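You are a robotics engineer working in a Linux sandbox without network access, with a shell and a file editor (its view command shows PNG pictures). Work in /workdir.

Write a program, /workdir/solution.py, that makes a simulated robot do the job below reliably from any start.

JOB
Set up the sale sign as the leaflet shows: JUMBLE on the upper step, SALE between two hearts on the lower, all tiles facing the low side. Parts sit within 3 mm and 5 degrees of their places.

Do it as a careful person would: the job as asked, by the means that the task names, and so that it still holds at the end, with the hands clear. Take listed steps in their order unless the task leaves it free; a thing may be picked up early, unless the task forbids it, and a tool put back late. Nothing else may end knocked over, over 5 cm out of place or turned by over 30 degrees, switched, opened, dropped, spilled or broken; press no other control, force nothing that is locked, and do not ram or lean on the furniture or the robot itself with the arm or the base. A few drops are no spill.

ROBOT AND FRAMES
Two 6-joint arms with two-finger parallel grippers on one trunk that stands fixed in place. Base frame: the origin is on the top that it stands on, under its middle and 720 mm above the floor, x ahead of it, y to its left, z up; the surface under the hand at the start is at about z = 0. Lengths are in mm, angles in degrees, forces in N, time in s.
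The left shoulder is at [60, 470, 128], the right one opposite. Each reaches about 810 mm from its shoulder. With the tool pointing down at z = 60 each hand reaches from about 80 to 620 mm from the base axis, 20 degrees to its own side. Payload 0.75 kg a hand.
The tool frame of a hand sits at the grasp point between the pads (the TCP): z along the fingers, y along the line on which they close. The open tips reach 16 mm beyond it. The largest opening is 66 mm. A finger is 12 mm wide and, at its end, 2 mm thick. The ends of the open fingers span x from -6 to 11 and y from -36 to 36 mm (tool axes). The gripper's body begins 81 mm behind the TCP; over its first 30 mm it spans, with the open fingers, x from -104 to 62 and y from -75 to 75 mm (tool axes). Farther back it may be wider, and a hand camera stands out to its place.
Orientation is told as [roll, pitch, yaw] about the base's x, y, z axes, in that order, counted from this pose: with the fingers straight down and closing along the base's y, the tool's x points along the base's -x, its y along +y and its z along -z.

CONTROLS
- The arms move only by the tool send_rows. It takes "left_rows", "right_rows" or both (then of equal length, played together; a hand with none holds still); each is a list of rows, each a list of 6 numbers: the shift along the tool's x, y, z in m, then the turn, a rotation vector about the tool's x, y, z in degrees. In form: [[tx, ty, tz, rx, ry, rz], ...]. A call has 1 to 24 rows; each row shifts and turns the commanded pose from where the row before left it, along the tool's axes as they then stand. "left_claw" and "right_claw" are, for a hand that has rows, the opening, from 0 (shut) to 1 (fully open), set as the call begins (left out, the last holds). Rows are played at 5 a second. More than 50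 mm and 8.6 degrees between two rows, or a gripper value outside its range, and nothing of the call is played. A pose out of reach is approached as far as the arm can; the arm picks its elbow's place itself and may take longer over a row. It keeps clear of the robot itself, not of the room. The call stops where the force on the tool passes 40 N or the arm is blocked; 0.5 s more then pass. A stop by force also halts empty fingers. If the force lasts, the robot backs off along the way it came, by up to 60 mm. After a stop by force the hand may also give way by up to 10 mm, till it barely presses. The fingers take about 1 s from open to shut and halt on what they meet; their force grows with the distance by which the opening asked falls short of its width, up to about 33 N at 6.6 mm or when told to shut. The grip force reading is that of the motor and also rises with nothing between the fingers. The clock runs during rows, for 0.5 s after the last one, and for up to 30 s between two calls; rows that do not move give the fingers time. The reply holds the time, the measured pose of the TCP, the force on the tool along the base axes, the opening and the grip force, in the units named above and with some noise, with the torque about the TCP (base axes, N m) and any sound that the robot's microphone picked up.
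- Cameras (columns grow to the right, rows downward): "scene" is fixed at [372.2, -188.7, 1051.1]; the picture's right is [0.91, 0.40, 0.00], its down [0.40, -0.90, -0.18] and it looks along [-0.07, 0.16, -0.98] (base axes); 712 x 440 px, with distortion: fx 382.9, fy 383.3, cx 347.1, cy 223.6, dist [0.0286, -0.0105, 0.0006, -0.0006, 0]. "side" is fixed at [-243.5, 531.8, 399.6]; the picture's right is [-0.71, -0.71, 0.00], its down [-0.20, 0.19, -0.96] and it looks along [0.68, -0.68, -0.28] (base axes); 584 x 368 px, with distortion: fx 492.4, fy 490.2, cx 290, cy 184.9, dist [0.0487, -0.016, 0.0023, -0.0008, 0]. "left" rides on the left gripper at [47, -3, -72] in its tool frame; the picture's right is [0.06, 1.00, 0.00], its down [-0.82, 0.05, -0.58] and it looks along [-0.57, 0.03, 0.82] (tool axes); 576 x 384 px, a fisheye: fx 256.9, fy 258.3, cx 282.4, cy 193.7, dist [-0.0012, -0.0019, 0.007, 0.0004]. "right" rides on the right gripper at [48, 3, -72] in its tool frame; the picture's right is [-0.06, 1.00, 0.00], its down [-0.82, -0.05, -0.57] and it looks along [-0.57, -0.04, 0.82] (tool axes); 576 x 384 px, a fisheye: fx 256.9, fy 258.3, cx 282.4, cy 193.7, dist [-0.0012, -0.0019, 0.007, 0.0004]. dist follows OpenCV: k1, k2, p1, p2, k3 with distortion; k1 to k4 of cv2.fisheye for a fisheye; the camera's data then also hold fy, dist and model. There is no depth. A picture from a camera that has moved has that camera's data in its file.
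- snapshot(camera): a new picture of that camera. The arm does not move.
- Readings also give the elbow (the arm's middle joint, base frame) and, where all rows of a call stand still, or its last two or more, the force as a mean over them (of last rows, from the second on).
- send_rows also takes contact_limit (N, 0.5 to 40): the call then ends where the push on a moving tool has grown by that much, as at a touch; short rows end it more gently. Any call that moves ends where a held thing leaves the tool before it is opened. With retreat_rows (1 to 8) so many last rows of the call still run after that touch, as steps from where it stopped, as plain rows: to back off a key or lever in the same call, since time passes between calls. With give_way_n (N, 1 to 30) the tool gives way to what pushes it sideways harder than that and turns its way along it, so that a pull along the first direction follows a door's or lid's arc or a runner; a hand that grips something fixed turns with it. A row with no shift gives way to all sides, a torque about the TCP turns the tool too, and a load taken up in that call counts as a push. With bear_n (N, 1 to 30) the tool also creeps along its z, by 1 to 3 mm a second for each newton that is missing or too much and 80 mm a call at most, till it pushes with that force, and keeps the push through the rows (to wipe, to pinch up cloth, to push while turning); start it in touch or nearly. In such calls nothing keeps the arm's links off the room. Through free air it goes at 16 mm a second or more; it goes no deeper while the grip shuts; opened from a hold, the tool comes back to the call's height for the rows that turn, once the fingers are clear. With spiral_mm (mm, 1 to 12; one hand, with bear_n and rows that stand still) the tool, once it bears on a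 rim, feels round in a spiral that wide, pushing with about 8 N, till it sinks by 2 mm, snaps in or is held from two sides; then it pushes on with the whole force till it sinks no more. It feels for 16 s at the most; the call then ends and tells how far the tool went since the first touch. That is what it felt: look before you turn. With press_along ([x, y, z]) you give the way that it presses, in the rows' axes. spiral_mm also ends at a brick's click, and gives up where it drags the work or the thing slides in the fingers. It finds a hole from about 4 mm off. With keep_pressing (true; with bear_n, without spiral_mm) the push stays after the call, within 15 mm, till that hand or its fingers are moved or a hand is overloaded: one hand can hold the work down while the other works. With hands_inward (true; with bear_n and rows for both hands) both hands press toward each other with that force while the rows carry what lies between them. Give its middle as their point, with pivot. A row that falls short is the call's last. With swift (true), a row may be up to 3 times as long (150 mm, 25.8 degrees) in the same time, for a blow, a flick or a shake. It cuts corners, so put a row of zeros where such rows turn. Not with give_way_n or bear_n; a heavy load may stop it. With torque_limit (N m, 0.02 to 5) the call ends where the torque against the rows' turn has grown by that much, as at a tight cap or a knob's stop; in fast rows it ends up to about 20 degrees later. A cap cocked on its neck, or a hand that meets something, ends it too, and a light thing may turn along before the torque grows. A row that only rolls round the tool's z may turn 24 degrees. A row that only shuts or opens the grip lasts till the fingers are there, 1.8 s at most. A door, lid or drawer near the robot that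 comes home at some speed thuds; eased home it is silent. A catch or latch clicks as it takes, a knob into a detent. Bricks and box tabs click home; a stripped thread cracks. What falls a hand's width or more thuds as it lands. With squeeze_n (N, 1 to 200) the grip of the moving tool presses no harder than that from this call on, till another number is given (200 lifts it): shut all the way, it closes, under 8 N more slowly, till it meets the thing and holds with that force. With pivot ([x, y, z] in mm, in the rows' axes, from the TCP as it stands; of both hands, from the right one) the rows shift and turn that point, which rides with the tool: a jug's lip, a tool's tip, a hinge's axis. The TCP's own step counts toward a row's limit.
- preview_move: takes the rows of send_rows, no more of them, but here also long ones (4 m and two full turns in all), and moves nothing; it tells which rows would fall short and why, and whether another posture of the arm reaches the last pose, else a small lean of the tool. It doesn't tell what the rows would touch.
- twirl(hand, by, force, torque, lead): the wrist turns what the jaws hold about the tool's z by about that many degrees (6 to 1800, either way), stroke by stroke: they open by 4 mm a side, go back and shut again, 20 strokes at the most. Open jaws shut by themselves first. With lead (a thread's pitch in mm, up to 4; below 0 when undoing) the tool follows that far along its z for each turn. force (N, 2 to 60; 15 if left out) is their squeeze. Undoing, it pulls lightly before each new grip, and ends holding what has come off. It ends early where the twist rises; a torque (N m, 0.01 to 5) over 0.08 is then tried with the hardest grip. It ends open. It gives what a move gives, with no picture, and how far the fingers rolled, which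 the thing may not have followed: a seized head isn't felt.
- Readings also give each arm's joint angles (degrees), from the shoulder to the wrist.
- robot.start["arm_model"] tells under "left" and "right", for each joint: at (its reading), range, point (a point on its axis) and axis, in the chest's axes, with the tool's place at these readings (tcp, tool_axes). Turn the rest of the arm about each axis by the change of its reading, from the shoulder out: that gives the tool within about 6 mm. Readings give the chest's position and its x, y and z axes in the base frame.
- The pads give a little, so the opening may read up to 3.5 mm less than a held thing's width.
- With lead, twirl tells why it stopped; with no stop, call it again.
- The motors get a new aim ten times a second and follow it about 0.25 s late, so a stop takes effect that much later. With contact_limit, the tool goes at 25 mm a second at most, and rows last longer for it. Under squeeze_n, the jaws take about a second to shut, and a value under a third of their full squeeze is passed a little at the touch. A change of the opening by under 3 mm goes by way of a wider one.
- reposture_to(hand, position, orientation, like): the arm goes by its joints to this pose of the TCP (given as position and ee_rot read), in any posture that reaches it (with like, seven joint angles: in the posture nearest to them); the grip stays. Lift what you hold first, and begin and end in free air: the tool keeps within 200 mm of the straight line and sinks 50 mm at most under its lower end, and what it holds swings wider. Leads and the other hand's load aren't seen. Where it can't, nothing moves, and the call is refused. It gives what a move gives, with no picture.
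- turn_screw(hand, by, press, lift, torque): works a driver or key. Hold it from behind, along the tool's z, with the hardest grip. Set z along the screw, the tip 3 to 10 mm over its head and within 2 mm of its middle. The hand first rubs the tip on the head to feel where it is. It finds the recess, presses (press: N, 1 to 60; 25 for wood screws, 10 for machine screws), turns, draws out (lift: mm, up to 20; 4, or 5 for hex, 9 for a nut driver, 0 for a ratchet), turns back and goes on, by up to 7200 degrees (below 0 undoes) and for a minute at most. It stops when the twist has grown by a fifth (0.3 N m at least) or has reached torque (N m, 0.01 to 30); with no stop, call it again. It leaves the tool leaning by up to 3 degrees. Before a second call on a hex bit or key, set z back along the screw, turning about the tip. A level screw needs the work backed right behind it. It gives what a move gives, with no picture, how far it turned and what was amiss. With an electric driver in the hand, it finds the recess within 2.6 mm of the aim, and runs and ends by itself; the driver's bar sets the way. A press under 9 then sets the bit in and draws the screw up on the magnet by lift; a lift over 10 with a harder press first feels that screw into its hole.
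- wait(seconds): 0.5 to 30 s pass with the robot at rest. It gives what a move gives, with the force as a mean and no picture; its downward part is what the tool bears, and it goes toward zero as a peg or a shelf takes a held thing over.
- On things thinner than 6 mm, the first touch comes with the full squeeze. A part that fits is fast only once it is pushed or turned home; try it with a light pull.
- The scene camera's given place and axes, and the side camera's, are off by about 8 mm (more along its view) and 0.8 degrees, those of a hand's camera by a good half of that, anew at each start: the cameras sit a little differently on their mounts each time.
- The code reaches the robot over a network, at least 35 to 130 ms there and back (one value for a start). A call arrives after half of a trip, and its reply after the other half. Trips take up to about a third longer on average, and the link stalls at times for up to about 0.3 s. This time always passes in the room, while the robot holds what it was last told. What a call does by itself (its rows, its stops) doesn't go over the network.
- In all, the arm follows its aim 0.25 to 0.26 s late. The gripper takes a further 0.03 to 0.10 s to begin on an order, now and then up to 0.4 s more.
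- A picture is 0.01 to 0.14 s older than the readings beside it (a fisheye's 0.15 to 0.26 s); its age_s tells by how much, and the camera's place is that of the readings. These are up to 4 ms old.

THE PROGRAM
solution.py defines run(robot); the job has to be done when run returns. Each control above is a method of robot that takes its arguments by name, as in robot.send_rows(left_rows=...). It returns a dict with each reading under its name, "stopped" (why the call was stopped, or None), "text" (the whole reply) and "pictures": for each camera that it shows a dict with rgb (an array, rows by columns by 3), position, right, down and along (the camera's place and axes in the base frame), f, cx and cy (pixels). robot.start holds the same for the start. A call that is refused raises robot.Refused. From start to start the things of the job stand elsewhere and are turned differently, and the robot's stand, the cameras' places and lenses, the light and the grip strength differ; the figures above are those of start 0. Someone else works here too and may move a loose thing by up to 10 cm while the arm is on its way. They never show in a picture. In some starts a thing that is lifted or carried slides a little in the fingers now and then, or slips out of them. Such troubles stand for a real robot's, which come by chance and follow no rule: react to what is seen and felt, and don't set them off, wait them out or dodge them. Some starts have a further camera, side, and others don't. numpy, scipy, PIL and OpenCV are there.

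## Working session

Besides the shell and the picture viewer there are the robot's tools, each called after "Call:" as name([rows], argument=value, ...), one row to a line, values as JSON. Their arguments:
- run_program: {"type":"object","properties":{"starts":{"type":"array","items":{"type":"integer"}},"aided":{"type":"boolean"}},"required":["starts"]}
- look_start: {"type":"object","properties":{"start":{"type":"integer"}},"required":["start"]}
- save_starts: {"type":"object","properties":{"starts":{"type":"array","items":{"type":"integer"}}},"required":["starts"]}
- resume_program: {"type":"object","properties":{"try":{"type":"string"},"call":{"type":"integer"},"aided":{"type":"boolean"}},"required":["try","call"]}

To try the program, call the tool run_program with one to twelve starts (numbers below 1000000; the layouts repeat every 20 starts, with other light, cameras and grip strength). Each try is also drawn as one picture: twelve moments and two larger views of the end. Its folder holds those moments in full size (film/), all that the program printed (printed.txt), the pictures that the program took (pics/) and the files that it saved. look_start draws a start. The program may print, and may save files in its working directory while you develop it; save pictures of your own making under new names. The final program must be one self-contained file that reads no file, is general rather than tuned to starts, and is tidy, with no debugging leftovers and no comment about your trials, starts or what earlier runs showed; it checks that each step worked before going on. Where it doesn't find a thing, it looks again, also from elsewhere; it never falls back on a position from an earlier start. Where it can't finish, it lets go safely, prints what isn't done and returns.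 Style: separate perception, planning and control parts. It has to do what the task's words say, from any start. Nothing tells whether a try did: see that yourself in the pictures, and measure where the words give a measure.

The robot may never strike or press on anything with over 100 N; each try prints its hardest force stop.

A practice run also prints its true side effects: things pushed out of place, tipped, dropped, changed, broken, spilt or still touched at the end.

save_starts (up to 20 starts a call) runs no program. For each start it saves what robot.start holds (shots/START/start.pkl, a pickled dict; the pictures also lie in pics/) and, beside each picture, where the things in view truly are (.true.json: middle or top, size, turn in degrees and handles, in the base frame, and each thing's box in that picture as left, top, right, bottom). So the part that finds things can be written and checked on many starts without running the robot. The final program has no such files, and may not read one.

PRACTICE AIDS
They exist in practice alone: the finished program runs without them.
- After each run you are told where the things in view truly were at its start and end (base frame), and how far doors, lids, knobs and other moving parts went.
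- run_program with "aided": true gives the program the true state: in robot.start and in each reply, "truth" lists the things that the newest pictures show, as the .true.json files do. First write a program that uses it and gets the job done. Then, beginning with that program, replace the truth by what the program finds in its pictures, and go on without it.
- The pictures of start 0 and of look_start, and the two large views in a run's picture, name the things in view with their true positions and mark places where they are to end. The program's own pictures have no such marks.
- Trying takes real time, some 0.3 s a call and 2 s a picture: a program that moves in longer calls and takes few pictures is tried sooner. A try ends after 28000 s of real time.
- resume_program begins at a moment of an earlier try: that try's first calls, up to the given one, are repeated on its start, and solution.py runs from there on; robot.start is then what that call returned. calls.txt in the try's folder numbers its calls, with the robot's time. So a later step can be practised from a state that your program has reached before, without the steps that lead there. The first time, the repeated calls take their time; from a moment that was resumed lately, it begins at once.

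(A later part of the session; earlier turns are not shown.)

```bash
cd /workdir && ls dev src && head -20 solution.py && cat build.sh && cat dev/flt.sh
```

```text
dev:
__pycache__
alias.npy
ba0.py
ba1.py
ba_007_start0.pkl
ba_007_start11.pkl
base.py
cal1.pkl
cal1.py
cal2.py
cal3.pkl
cal3.py
col1.pkl
col1.py
cov.pkl
devrun.py
ed.py
faults.json
faults.py
fing.py
fit0.py
fit1.py
flt.sh
fr1.py
gl1.py
held.pkl
lag1.py
lag2.py
lag3.py
lag4.py
lag5.py
lag6.py
lags.npy
lib.py
lib_009.py
mkheld.py
mkset.py
rec.py
set1.pkl
solution_013.py
src_009
src_010
src_011
src_012
src_013
src_016
startposes.pkl
summ.sh
t1.py
t10.py
t11.py
t12.py
t13.py
t14.py
t15.py
t16.py
t17.py
t18.py
t19.py
t2.py
t20.py
t21.py
t22.py
t23.py
t24.py
t25.py
t26.py
t27.py
t28.py
t29.py
t3.py
t4.py
t5.py
t6.py
t7.py
t8.py
t9.py
t_bear.py
t_plan.py
t_start.py
t_tiles.py
tools.py
unused.py
v.py
x1.py
x2.py
x3.py
x9.py

src:
00_head.py
10_geometry.py
20_model.py
30_vision.py
35_stand.py
37_tiles.py
38_fallen.py
39_scene.py
50_plan.py
60_control.py
70_job.py
import sys; sys.path.insert(0,'/workdir/dev')
from devrun import run
#!/bin/bash
# builds lib.py (all parts); "final" also writes solution.py, "dev" the logging wrapper
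cd /workdir; python - <<'P'
import glob
open('dev/lib.py','w').write('\n\n'.join(open(f).read() for f in sorted(glob.glob('src/*.py'))))
P
if [ "$1" = final ]; then cp dev/lib.py solution.py; fi
if [ "$1" = dev ]; then printf "import sys; sys.path.insert(0,'/workdir/dev')\nfrom devrun import run\n" > solution.py; fi
#!/bin/bash
# condensed log of a run: flt.sh 011_start44 [from] [to]
grep -v -E "corner|sits .* True|bearings" /workdir/runs/$1/out.txt | awk -v a=${2:-0} -v b=${3:-99999} '$1>=a && $1<=b' | sed -E 's/ stand [0-9]+\/[0-9]+.*//; s/ size [0-9. ]+//g; s/([0-9])\.[0-9]( |$)/\1\2/g; s/PRINT Mishap//' | grep -v "^ *[0-9]* *held" | awk '{k=$0; sub(/^ *[0-9]+ /,"",k); if(k==p){n++}else{if(n)print "      x"n; n=0; print} p=k}' | cut -c1-140
```

```bash
cd /workdir && cat src/70_job.py
```

```text
# ======================================================================================
# The job
# ======================================================================================

# Hand poses in the stand's frame that show the stand from several sides and the tiles at each end.
SURVEY = {"left": [((-85, 270, 230), 0, 0), ((60, 330, 240), -90, 0), ((-90, 170, 210), -60, 15)],
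          "right": [((-10, -20, 210), 90, 15), ((-60, -90, 200), 30, -10), ((60, -330, 240), 90, 0),
                    ((-85, -270, 230), 0, 0)]}
# Hand poses over the table, to the hand's own side, from which to seek the stand.
OVERVIEWS = [((330, 130, 260), 0), ((260, 200, 280), -45), ((400, 250, 260), -45), ((300, 330, 280), 0)]
OVER_ALL = 210.0      # a height of the hand at which a held tile clears the whole sign
ALL_ROUND = list(range(0, 360, 45))
TIME_ALLOWED = 4500.0       # seconds


class Job:
    def __init__(self, robot):
        self.robot = robot
        self.arms = {hand: Arm(robot, hand) for hand in ("right", "left")}
        self.scene = Scene()
        self.planner = Planner(self.scene, {hand: arm.calibration for hand, arm in self.arms.items()})
        self.surveyed = False
        self.doubted_from = None    # the camera's pose for a picture that lacked the stand, till that is cleared up
        self.poor_views = []        # camera poses from which that proved a false alarm
        self.sought = set()     # lacking colours that a whole search did not turn up

    # ---- moving about ----

    def route(self, arm, tool, opening):
        points = hand_points(opening)
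        if arm.tile:
            points = np.vstack([points, place(inverse(arm.grip.pose), TILE_POINTS)])
        return self.planner.route(arm.hand, arm.joints, tool, points, self.planner.obstacles(arm.tile))

    def drive(self, arm, tool, opening=None):
        """Takes the hand to a pose by a way that keeps clear of everything known."""
        legs = self.route(arm, tool, max(arm.opening, opening or 0))
        if legs is None and opening is not None and opening < arm.opening:
            if self.planner.clearance(arm.tool, hand_points(opening), self.planner.obstacles()) > 3:
                arm.set_opening(opening)
                legs = self.route(arm, tool, opening)
        if legs is None:
            raise Mishap(f"no clear way for the {arm.hand} hand")
        for leg in legs:
            arm.follow(leg, opening if leg is legs[-1] else None)
        if opening is not None and abs(arm.opening - opening) > 1.5:
            arm.set_opening(opening)

    def travel(self, arm, tool, opening=None):
        """Drives there, after the other hand has made way."""
        for other in self.arms.values():
            if other is not arm and distance(other.tool, tool) < 400:
                self.park(other)
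        self.drive(arm, tool, opening)

    def park(self, arm):
        parked = tool_pose(arm.calibration.foot[:3, 3] + [260, 0, 230], 0)
        if distance(arm.tool, parked) > 40:
            self.drive(arm, parked)

    def go_straight(self, arm, tool, step=12.0, **options):
        path = self.planner.line(arm.hand, arm.tool, tool, step)
        if path is None:
            raise Mishap(f"the {arm.hand} hand cannot reach there")
        arm.follow(path, **options)

    def rise(self, arm, height, step=12.0):
        self.go_straight(arm, raised(arm.tool, height), step)

    # ---- looking ----

    def look(self, arm, data=None):
        """A picture from the hand. Where the stand shows, it teaches the arm's calibration.

        Once the work has begun the stand may creep, so from then on its place is learnt too.
        """
        picture, calibration, scene = arm.picture(data), arm.calibration, self.scene
        held = [] if arm.tile is None else [Box(arm.held_pose, TILE_HALF + 2)]
        slide = slide_covariance(picture.pose, scene.stand, 1.0, 0.3) * self.surveyed
        fit = scene.fit_stand(picture, calibration.camera_covariance(picture.joints) + slide, held, arm.tile)
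        moved = self.surveyed and distance(picture.pose @ fit.pose, scene.stand) > 25
        if is_stand(fit) and not moved:
            calibration.learn_camera(picture.joints, scene.stand @ inverse(fit.pose), fit.covariance + slide)
            picture.pose = calibration.camera(picture.joints)
            picture.stand = picture.pose @ fit.pose
            if self.surveyed:
                scene.note_stand(picture, fit)
        elif (is_stand(fit) or is_no_stand(fit)) and all(distance(picture.pose, pose) > 25 for pose in self.poor_views):
            self.doubted_from = picture.pose
        return picture

    @property
    def stand_in_doubt(self):
        return self.doubted_from is not None

    def view(self, point, bearings, slants, reach, without=None):
        """A picture of the point by whichever hand can take it; None if neither can."""
        joints = {hand: arm.joints for hand, arm in self.arms.items() if arm.tile is None}
        choice = self.planner.viewpoint(joints, point, bearings, slants, reach, without)
        if choice is None:
            return None
        arm = self.arms[choice[0]]
        self.travel(arm, choice[1], FULL_OPENING)
        return self.look(arm)

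    def find_mount(self, arm):
        """Learns how the camera sits on the hand, from the fingers' outline against the table."""
        calibration = arm.calibration
        mount = see_mount(arm.picture(self.robot.start["pictures"][arm.hand]), calibration.given_mount, arm.opening)
        for yaw in (25, -50, 25):
            if mount is None:
                self.go_straight(arm, frame(arm.tool[:3, 3], turn(2, yaw) @ arm.tool[:3, :3]))
                mount = see_mount(arm.picture(), calibration.given_mount, arm.opening)
        if mount:
            calibration.learn_mount(*mount)

    def discover_stand(self, arm, data=None):
        picture = arm.picture(data)
        return self.scene.discover_stand(picture, arm.calibration.camera_covariance(picture.joints))

    def seek_stand(self):
        """Looks for the stand from high over the table, with either hand in turn."""
        doubted_from = self.doubted_from
        for arm in self.arms.values():
            if arm.tool[2, 3] < OVER_ALL:
                self.go_straight(arm, self.planner.within_reach(arm.hand, raised(arm.tool, OVER_ALL - arm.tool[2, 3])))
        for ((x, y, z), yaw), arm in itertools.product(OVERVIEWS, self.arms.values()):
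            side = 1 if arm.hand == "left" else -1
            tool = tool_pose((x, side * y, z), side * yaw)
            with suppress(Mishap):
                if self.surveyed:
                    self.travel(arm, tool, None if arm.tile else FULL_OPENING)
                else:
                    self.go_straight(arm, tool)
                unmoved = self.surveyed and self.look(arm).stand is not None
                if unmoved or self.discover_stand(arm):
                    self.poor_views = [*self.poor_views, doubted_from] if unmoved else []
                    self.doubted_from = None
                    return
        raise GiveUp("the stand is not to be seen")

    def get_bearings(self):
        """Finds stand, board and tiles, and calibrates both arms on the way."""
        scene = self.scene
        for arm in self.arms.values():
            self.find_mount(arm)
        if not any(self.discover_stand(arm) for arm in self.arms.values()):
            self.seek_stand()
        pictures = []
        for arm in self.arms.values():
            arm.calibration.anchor = scene.stand
            pictures.append((arm, self.look(arm)))
        scene.board = board_under([picture for _, picture in pictures], scene.stand)
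        for hand, views in SURVEY.items():
            arm = self.arms[hand]
            for view in views:
                try:
                    self.travel(arm, self.planner.within_reach(hand, scene.stand @ tool_pose(*view)))
                except Mishap:
                    continue
                pictures.append((arm, self.look(arm)))
        for arm, picture in pictures:
            picture.pose = arm.calibration.camera(picture.joints)
        scene.board = board_under([picture for _, picture in pictures], scene.stand)
        for _, picture in pictures:
            scene.note_tiles(picture, picture.middle(), 230)
        scene.take_stock()
        self.surveyed = True

    def study(self, tile):
        """Looks at the tile's broad side, from elsewhere each time: how it lies, and where face and top are."""
        normal = tile.pose[:3, 0]
        if abs(normal[2]) > 0.7:
            bearings, slants = np.roll(ALL_ROUND, -3 * tile.looks)[:8 if tile.looks == 0 else 4], (15, 30)
        else:
            offsets = np.roll([0, 25, -25, 45, -45], -2 * tile.looks)
            sides = (0,) if tile.face > SURE else (0, 180)
            bearings, slants = [heading(normal) + side + offset for offset in offsets for side in sides], (45, 32)
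        tile.looks += 1
        picture = self.view(tile.pose[:3, 3], bearings, slants, 190, tile)
        if picture is not None:
            self.scene.note_tiles(picture, tile.pose[:3, 3], 130, tile.rests)

    def confirm(self, arm, tile):
        """Makes sure, from where the hand is, that the tile lies as it is thought to."""
        expected = tile.pose
        if tile not in self.scene.note_tiles(self.look(arm), expected[:3, 3], 110, tile.rests):
            self.scene.doubt(tile, 0.7)
            raise Mishap(f"the {tile.colour} tile doesn't show where it was")
        if self.stand_in_doubt or angle_between(tile.pose, expected) > 20:
            raise Mishap(f"things have changed round the {tile.colour} tile")

    def search(self, colour):
        """Looks over the board, the likeliest places first, till the lacking tile shows."""
        scene = self.scene
        grid = np.array(list(itertools.product((-110, 0, 110), (-280, -140, 0, 140, 280), [BOARD_TOP + 20])))
        points, near = list(place(scene.board, grid)), scene.last_seen(colour)
        if near is None:
            points.sort(key=lambda point: -np.linalg.norm(point - scene.stand[:3, 3]))
        else:
            points.append(np.append(near[:2], BOARD_TOP + 20))
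            points.sort(key=lambda point: np.linalg.norm((point - near)[:2]))
        for point in points:
            picture = self.view(point, ALL_ROUND, (15, 30), 250)
            if self.stand_in_doubt:
                return
            if picture is not None:
                spot = scene.stray_paint(picture, colour, point, 170)
                if spot is not None:
                    views = [self.view(spot, np.add([0, 30, -30], bearing), (35, 22), 200) for bearing in (0, 120, 240)]
                    scene.note_stray([picture, *filter(None, views)], colour, spot)
                scene.note_tiles(picture, point, 170, ALL_RESTS)
                if colour not in scene.lacking():
                    return
        self.sought.add(colour)

    def view_sign(self, point, offsets, slants, reach):
        """A picture of a point of the stand's frame, from the low side."""
        stand = self.scene.stand
        return self.view(place(stand, point[None])[0], np.add(offsets, heading(stand[:, 0])), slants, reach)

    def check_seat(self, tile, picture):
        """Unless the picture or one of three more shows the tile well seated, it counts as loose again."""
        sighting = picture and self.scene.see_seated(tile, picture)
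        for offsets, slants in (((0, 15, -15), (45, 35)), ((30, 50, -50), (35, 25)), ((-30, -60, 70), (25, 15))):
            if sighting and sits_well(sighting):
                return
            picture = self.view_sign(tile.pocket.seat[:3, 3] + [0, 0, 10], offsets, slants, 180)
            if self.stand_in_doubt:
                raise Mishap("the stand doesn't show where it was")
            sighting = (picture and self.scene.see_seated(tile, picture)) or sighting
        if not (sighting and sits_well(sighting)):
            print(f"{tile.pocket} doesn't sit right")
            self.scene.unseat(tile, sighting)

    def inspect(self):
        """Looks over the whole sign, two pockets of each step at a time."""
        if self.stand_in_doubt:
            self.seek_stand()
        for along in (96, 0, -96):
            picture = self.view_sign(np.array([0, along, UPPER.top]), (0, 15, -15, 30, -30), (48, 40, 32), 210)
            for pocket in self.scene.filled_pockets():
                if abs(pocket.mouth[1] - along) < POCKET_PITCH:
                    self.check_seat(self.scene.tile_in(pocket), picture)
        return True

    # ---- handling tiles ----

    def take(self, arm, tile, grip):
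        """Grips the tile and lifts it, after a look that things are as they were."""
        self.travel(arm, raised(tile.pose @ grip.pose, HOVER), grip.opening)
        self.confirm(arm, tile)
        tool = tile.pose @ grip.pose
        if self.planner.room_to_grip(tool, grip.opening, self.planner.obstacles(tile)) < 0:
            raise Mishap(f"there is no room round the {tile.colour} tile")
        arm.settle(raised(tool, HOVER), 3.0)
        self.go_straight(arm, tool)
        if distance(arm.tool, tool) < 14:
            arm.settle(tool, 3.0)
        aside, _, deeper = (inverse(tool) @ arm.tool)[:3, 3]
        if abs(aside) > 8 or deeper < -8:
            raise Mishap("the fingers did not get round the tile")
        in_hand = inverse(tile.pose) @ arm.tool
        arm.set_opening(0)
        if not arm.spans(grip.width):
            raise Mishap(f"the fingers closed to {arm.opening} mm")
        arm.tile, arm.grip = tile, grip.slid_to(in_hand)
        self.rise(arm, 30)

    def drag(self, arm, tile, tools):
        """Slides a tile that the fingers can't get round, by bearing on it with the shut fingertips."""
        self.travel(arm, raised(tools[0], HOVER), PEEP_OPENING)
        self.confirm(arm, tile)
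        arm.set_opening(0)
        arm.settle(raised(tools[0], HOVER), 3.0)
        self.go_straight(arm, tools[0], 7, touching=True)
        arm.follow(arm.calibration.joints(tools), touching=True)
        tile.pose = laid_level(tools[-1] @ inverse(tools[0]) @ tile.pose)
        tile.precision, tile.looks, tile.fallen = 0.0, 0, True
        self.go_straight(arm, raised(tools[-1], HOVER))
        arm.set_opening(PEEP_OPENING)
        self.confirm(arm, tile)

    def sight_held(self, arm):
        """Looks at the held tile and corrects the grip by what shows; returns the picture."""
        picture = self.look(arm)
        fit = see_held_tile(picture, arm.calibration.mount, inverse(arm.grip.pose))
        if fit.share < 0.5 or not arm.spans(arm.grip.width):
            raise Mishap("the tile doesn't show in the fingers")
        arm.grip = replace(arm.grip, pose=inverse(arm.calibration.mount @ fit.pose))
        arm.tile.pose = arm.held_pose
        return picture

    def release(self, arm, opening):
        """Lets go and rises clear of the tile."""
        tile = arm.tile
        tile.pose, tile.precision = arm.held_pose, 0.0
        arm.set_opening(opening)
        arm.tile = None
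        self.rise(arm, HOVER)

    def set_down(self, arm, goal):
        """Lays the held tile on the board, after a look that the place is still free."""
        tile, tool = arm.tile, goal @ arm.grip.pose
        self.travel(arm, self.planner.within_reach(arm.hand, raised(frame(-25 * tool[:3, 0] * [1, 1, 0]) @ tool, 85)))
        rests = ALL_RESTS if any(other.fallen for other in self.scene.tiles) else (UPRIGHT,)
        self.scene.note_tiles(self.sight_held(arm), goal[:3, 3], 90, rests, tile)
        tool = goal @ arm.grip.pose
        if self.stand_in_doubt or not self.planner.is_free(goal, arm.grip, tile):
            raise Mishap("the place for the tile is no longer free")
        with self.planner.trying(arm.hand, tool):
            self.drive(arm, raised(tool, 25))
            arm.settle(raised(tool, 25), 3.0, 1)
            self.go_straight(arm, raised(tool, -1), 7, touching=True)
            if place(arm.held_pose, TILE_POINTS)[:, 2].min() > BOARD_TOP + 6:
                raise Mishap("the tile did not get down to the board")
        self.release(arm, arm.grip.opening)
        tile.pose, tile.looks = laid_level(tile.pose), 0

    def enter(self, arm, pocket, firmness):
        """One go at the pocket; True if the tile is home. Firmness draws it harder into the corner."""
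        self.travel(arm, entry_tools(self.scene.stand, pocket, arm.grip, ENTRY_LOOK)[0])
        stand = self.sight_held(arm).stand
        if self.stand_in_doubt:
            raise Mishap("the stand doesn't show where it was")
        if self.planner.room_to_enter(arm.hand, pocket, arm.grip, self.planner.obstacles(arm.tile)) < -3:
            raise Mishap("the tile has slid too far in the fingers")
        stand = self.scene.stand if stand is None else stand

        def depth_after(rows, touching):
            joints = self.planner.joints(arm.hand, entry_tools(stand, pocket, arm.grip, rows, firmness), LEEWAY)
            if np.isnan(joints).any():
                raise Mishap("the pocket is out of reach")
            arm.follow(joints, touching=touching)
            return -corner_place(stand, pocket, arm.held_pose)[2]

        depth_after(ENTRY_APPROACH, False)
        if depth_after(ENTRY_CATCH, True) > 0.8 and depth_after(ENTRY_HOME, True) > 11:
            return True
        self.rise(arm, 25, 6)
        return False

    def seat(self, arm, pocket):
        """Brings the held tile into its pocket, lets go and checks how it sits."""
        over_pocket = entry_tools(self.scene.stand, pocket, arm.grip, ENTRY_LOOK)[0]
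        self.travel(arm, self.planner.within_reach(arm.hand, raised(over_pocket, UPPER.top + 30 - pocket.step.top)))
        self.sight_held(arm)
        if self.stand_in_doubt:
            raise Mishap("the stand doesn't show where it was")
        if not any(self.enter(arm, pocket, firmness) for firmness in (0, 0, 1, 1.5)):
            raise Mishap("the tile did not go in")
        tile = arm.tile
        self.release(arm, SEAT_OPENING)
        tile.pose, tile.pocket = self.scene.stand @ pocket.seat, pocket
        self.check_seat(tile, self.look(arm))

    def put_aside(self, arm):
        """Lays the held tile on a free spot, upright if the grip allows."""
        for rests in ((UPRIGHT,), LYING):
            move = self.planner.move_aside(arm.tile, [(0, arm.hand, arm.grip)], rests)
            if move:
                return self.set_down(arm, move.goal)
        raise Mishap("there is no place to lay the tile down")

    def let_go(self, arm):
        """The last resort: lowers the held tile onto whatever is known to lie below it, and lets go."""
        tile, boxes = arm.tile, self.planner.obstacles(arm.tile)
        points = np.vstack([hand_points(arm.opening), place(inverse(arm.grip.pose), TILE_POINTS)])
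        depth = place(arm.tool, points)[:, 2].min() - BOARD_TOP
        depth = next((down for down in np.arange(4, depth, 2)
                      if self.planner.clearance(raised(arm.tool, -down), points, boxes) < 0), depth)
        with suppress(Mishap):
            self.go_straight(arm, raised(arm.tool, -depth), 6, touching=True)
        with suppress(Mishap):
            self.release(arm, arm.grip.opening)
        self.scene.lose(tile)

    def clear_hand(self, arm):
        """After a mishap: notes a tile that is lost, and raises a hand that is among things."""
        arm.rest()
        if arm.tile:
            arm.tile.pose = arm.held_pose
            if not arm.spans(arm.grip.width):
                self.scene.lose(arm.tile)
                arm.tile = None
        low = self.planner.clearance(arm.tool, hand_points(arm.opening), self.planner.obstacles()) < 10
        if arm.tile is None and low and arm.opening < FULL_OPENING - 8:
            arm.set_opening(arm.opening + 8)
        if (arm.tile or low) and arm.tool[2, 3] < 150:
            with suppress(Mishap):
                self.rise(arm, 35, 8)

    # ---- the steps ----

    def advance(self, target):
        """The next step toward filling a pocket or a spare tile's home; False if there is none."""
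        lacking = [colour for colour in self.scene.lacking() if colour not in self.sought]
        if self.stand_in_doubt:
            self.seek_stand()
            return True
        if lacking:
            self.search(lacking[0])
            return True
        return any(self.bring_on(tile, target) for tile in self.scene.candidates(target.colour))

    def bring_on(self, tile, target):
        """One step with that tile toward the target: a pick and place, a look or a slide; False if there is none."""
        move = None if tile.unread else self.planner.next_move(tile, target)
        if move:
            arm = self.arms[move.hand]
            with self.planner.trying(arm.hand, tile.pose @ move.grip.pose):
                self.take(arm, tile, move.grip)
            if move.goal is None:
                self.seat(arm, target)
            else:
                self.set_down(arm, move.goal)
        elif not tile.studied:
            self.study(tile)
        else:
            drag = self.planner.next_drag(tile)
            if drag is None:
                return False
            with self.planner.trying(drag.hand, drag.tools[0]):
                self.drag(self.arms[drag.hand], tile, drag.tools)
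        return True

    def recover(self):
        """Gets both hands empty and clear."""
        for _ in range(4):
            try:
                for arm in self.arms.values():
                    self.clear_hand(arm)
                if self.stand_in_doubt:
                    self.seek_stand()
                for arm in self.arms.values():
                    if arm.tile:
                        self.put_aside(arm)
                return
            except Mishap as mishap:
                print(f"Mishap while clearing the hands: {mishap}")
        for arm in self.arms.values():
            if arm.tile:
                self.let_go(arm)

    def attempt(self, step, *arguments):
        """The step's result; None after a mishap, which leaves both hands empty and clear."""
        if max(arm.time for arm in self.arms.values()) > TIME_ALLOWED:
            raise GiveUp("it takes too long")
        try:
            return step(*arguments)
        except Mishap as mishap:
            print(f"Mishap: {mishap}")
            self.recover()
            return None

    def fill(self, target):
        for _ in range(24):
            if self.scene.is_done(target) or self.attempt(self.advance, target) is False:
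                return

    def set_up_sign(self):
        self.get_bearings()
        for _ in range(4):
            self.sought.clear()
            for target in (*POCKETS, *self.scene.homes):
                self.fill(target)
            if self.attempt(self.inspect) and not self.scene.undone():
                return
        raise GiveUp("the tries are used up")

    def withdraw(self):
        for arm in self.arms.values():
            try:
                if arm.tile:
                    self.let_go(arm)
                if self.scene.board is not None:
                    self.park(arm)
            except (Mishap, GiveUp) as trouble:
                print(f"The {arm.hand} hand stays where it is: {trouble}")

    def work(self):
        try:
            self.set_up_sign()
            print("The sign is set up.")
        except (Mishap, GiveUp) as trouble:
            undone = [str(target) for target in self.scene.undone()]
            print(f"Giving up, since {trouble}. Not done: {'; '.join(undone) or 'the last check'}.")
        self.withdraw()


def run(robot):
    Job(robot).work()
```

```bash
cd /workdir && dev/flt.sh 017_start175 | head -230
```

```text
   61 take left red True w42/41 moved 5 1 -1 at 531 107 42 off 0 -1 -0
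   78 set_down 262 37 42
   92 take right red True w18/16 moved -0 0 -0 at 263 38 41 off 0 -0 -0
  123 take right orange True w18/16 moved -0 0 0 at 396 -416 42 off -0 0 -0
  134 FAULT drop orange at 358 -40 130
  139 : (injected) it left the tool
  142 search orange [359.19 -41  156.98]
  168   add orange 355 -79 48 up 1 0 0 q1.00 face 4 top 0
  168   stray orange 4 spot 350 -92 49 truth 352 -79 49
  168   add white 291 98 42 up -0 -0 1 q0.70 face 0 top 0
  168   lacking []
  183 study orange 4 0 trust 0 355 -79 48
      x2
  196 drag right orange 355 -79 48 by -86 50 z 12 22 -96
  206 : the orange tile doesn't show where it was
  209 search orange [355.81 -79.14  48.21]
  234   add orange 356 -79 48 up 1 -0 -0 q1.00 face 7 top 0
  234   stray orange 4 spot 353 -88 49 truth 352 -79 49
  234   lacking []
  249 study orange 7 0 trust 0 356 -79 48
      x2
  262 drag right orange 356 -79 48 by -86 50 z 25 -0 -96
  270 : the orange tile doesn't show where it was
  273 search orange [356.18 -79   48.68]
  295   add orange 356 -79 48 up 1 0 0 q1.00 face 5 top 0
  295   stray orange 4 spot 361 -88 49 truth 352 -79 49
  295   lacking []
  309 study orange 5 0 trust 0 356 -79 48
      x2
  322 drag right orange 356 -79 48 by -86 50 z 25 -0 -96
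  330 : the orange tile doesn't show where it was
  333 search orange [356.48 -79.21  48.76]
  354   add orange 356 -79 48 up 1 0 0 q1.00 face 4 top 0
  354   stray orange 4 spot 354 -88 49 truth 352 -79 49
  354   lacking []
  369 study orange 4 0 trust 0 356 -79 48
      x2
  381 drag right orange 356 -79 48 by -86 50 z 12 -22 -96
  393 : the orange tile doesn't show where it was
  396 search orange [356.12 -79.34  48.67]
  419   add orange 356 -79 49 up 1 -0 -0 q1.00 face 7 top 0
  419   stray orange 4 spot 354 -88 49 truth 352 -79 49
  419   lacking []
  433 study orange 7 0 trust 0 356 -79 49
      x1
  452 take right yellow True w18/16 moved -0 1 -0 at 357 -328 41 off 0 0 0
  485 take left green True w18/16 moved 0 -0 2 at 486 194 43 off -2 -0 -0
  502 set_down 262 7 42
  517 take right green True w18/16 moved -0 -0 -0 at 264 7 41 off 0 1 0
  518 FAULT drop green at 263 9 110
  522 : (injected) it left the tool
  524 search green [263.91   9.47 119.18]
  559   add green 264 9 42 up 0 -0 1 q1.00 face 4 top 2
  559   stray green 4 spot 261 14 9 truth 259 9 42
  559   add white 300 88 41 up -0 -0 1 q0.74 face 0 top 0
  559   lacking []
  579 take right green True w18/16 moved -0 0 -0 at 263 9 41 off 0 1 0
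  611 take right blue True w18/16 moved -0 0 -0 at 268 -345 42 off -0 0 -0
  629 FAULT purple believed at 458 61 not 445 107
  639   add purple 445 107 42 up 0 -0 1 q0.76 face 0 top 0
  639 : the purple tile doesn't show where it was
  649 study purple 2 4 trust 1 275 107 42
  660 take left purple True w42/41 moved -0 0 -0 at 275 108 41 off 0 -0 0
  676 set_down 262 7 42
  676 FAULT white believed at 334 229 not 316 195
  691 take right purple True w18/16 moved -0 -0 -0 at 262 8 42 off 1 -1 0
  719   add white 315 194 40 up 0 -0 1 q0.96 face 1 top 0
  724 take left white True w18/16 moved 0 -0 -0 at 401 194 42 off -1 0 -0
  743 set_down 262 37 42
  760 take right white True w18/16 moved 0 2 -0 at 262 39 40 off -0 0 0
  794 take left teal True w18/16 moved 0 -0 -1 at 345 97 42 off 0 -1 -0
  811 set_down 262 37 42
  826 take right teal True w18/16 moved -0 -0 -0 at 262 37 42 off 0 -1 0
  869 : the tile did not go in
  886 set_down 262 -52 42
  896 take right teal True w18/16 moved -0 0 0 at 262 -53 42 off 0 0 0
  938 : the tile did not go in
  954 set_down 262 -52 42
  967 take right teal True w18/16 moved -0 5 0 at 266 -47 41 off 0 0 0
 1004 study pink 4 5 trust 1 472 -413 42
 1007 study pink 6 7 trust 1 472 -413 42
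 1010 study pink 7 9 trust 1 472 -413 42
 1021 take right blue True w18/16 moved -0 -0 -0 at 527 -329 42 off -1 2 0
 1042 FAULT pink believed at 434 -438 not 472 -413
 1052 study purple 1 2 trust 0 445 107 42
 1063 take left purple True w18/16 moved -0 0 -0 at 445 107 42 off -0 0 -0
 1079 set_down 262 7 42
 1094 take right purple True w18/16 moved -0 0 -0 at 263 8 41 off 0 -0 -0
 1119 study white 3 2 trust 0 317 194 41
 1135 take left white True w18/16 moved -1 0 -0 at 315 195 41 off 1 -0 0
 1141 FAULT drop white at 342 52 133
 1146 : (injected) it left the tool
 1153 : the white tile doesn't show where it was
 1155 search white [334.37 229.42  41.09]
 1185   add white 296 74 21 up -1 -0 0 q1.00 face 5 top 5
 1185   stray white 4 spot 290 66 9 truth 292 74 21.0| 338 13 61
 1185   lacking []
 1210 take left white True w42/41 moved -0 -0 0 at 296 74 19 off 0 -1 -0
 1225 set_down 303 97 21
 1243 take left white True w42/41 moved 1 0 -0 at 303 96 20 off -0 -0 -0
 1261 set_down 262 7 42
 1278 take right white True w18/16 moved 1 0 -0 at 266 8 40 off 0 -0 -0
 1328 study orange 7 0 trust 0 356 -79 49
 1328 drag right orange 356 -79 49 by -96 25 z 36 21 -90
 1340 : the orange tile doesn't show where it was
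 1346 search orange [356.67 -79.44  49.01]
 1373   add orange 334 -90 48 up 1 0 0 q1.00 face 6 top 0
 1373   stray orange 4 spot 319 -81 9 truth 331 -90 49
 1373   lacking []
 1392 study orange 6 0 trust 0 334 -90 48
      x2
 1405 drag right orange 334 -90 48 by -30 0 z 0 0 -100
 1413 : the orange tile doesn't show where it was
 1416 search orange [334.79 -90.25  48.88]
 1441   add orange 334 -89 48 up 1 0 -0 q1.00 face 6 top 0
 1441   stray orange 4 spot 318 -78 9 truth 331 -90 49
 1441   lacking []
 1460 study orange 8 0 trust 0 335 -90 47
      x2
 1474 drag right orange 335 -90 47 by -30 0 z 25 -0 -96
 1481 : the orange tile doesn't show where it was
 1484 search orange None
 1491   add pink 473 -414 38 up 0 -0 1 q0.72 face 0 top 0
 1542   stray orange 4 spot 331 3 121 truth 331 -90 49
 1590   add orange 334 -90 48 up 1 -0 -0 q1.00 face 6 top 0
 1590   stray orange 4 spot 349 -102 49 truth 331 -90 49
 1590   lacking []
 1609 study orange 6 0 trust 0 334 -90 48
      x2
 1636 study pink 3 2 trust 0 472 -412 41
 1640 study pink 4 4 trust 1 471 -412 41
 1644 study pink 6 6 trust 1 471 -412 42
```

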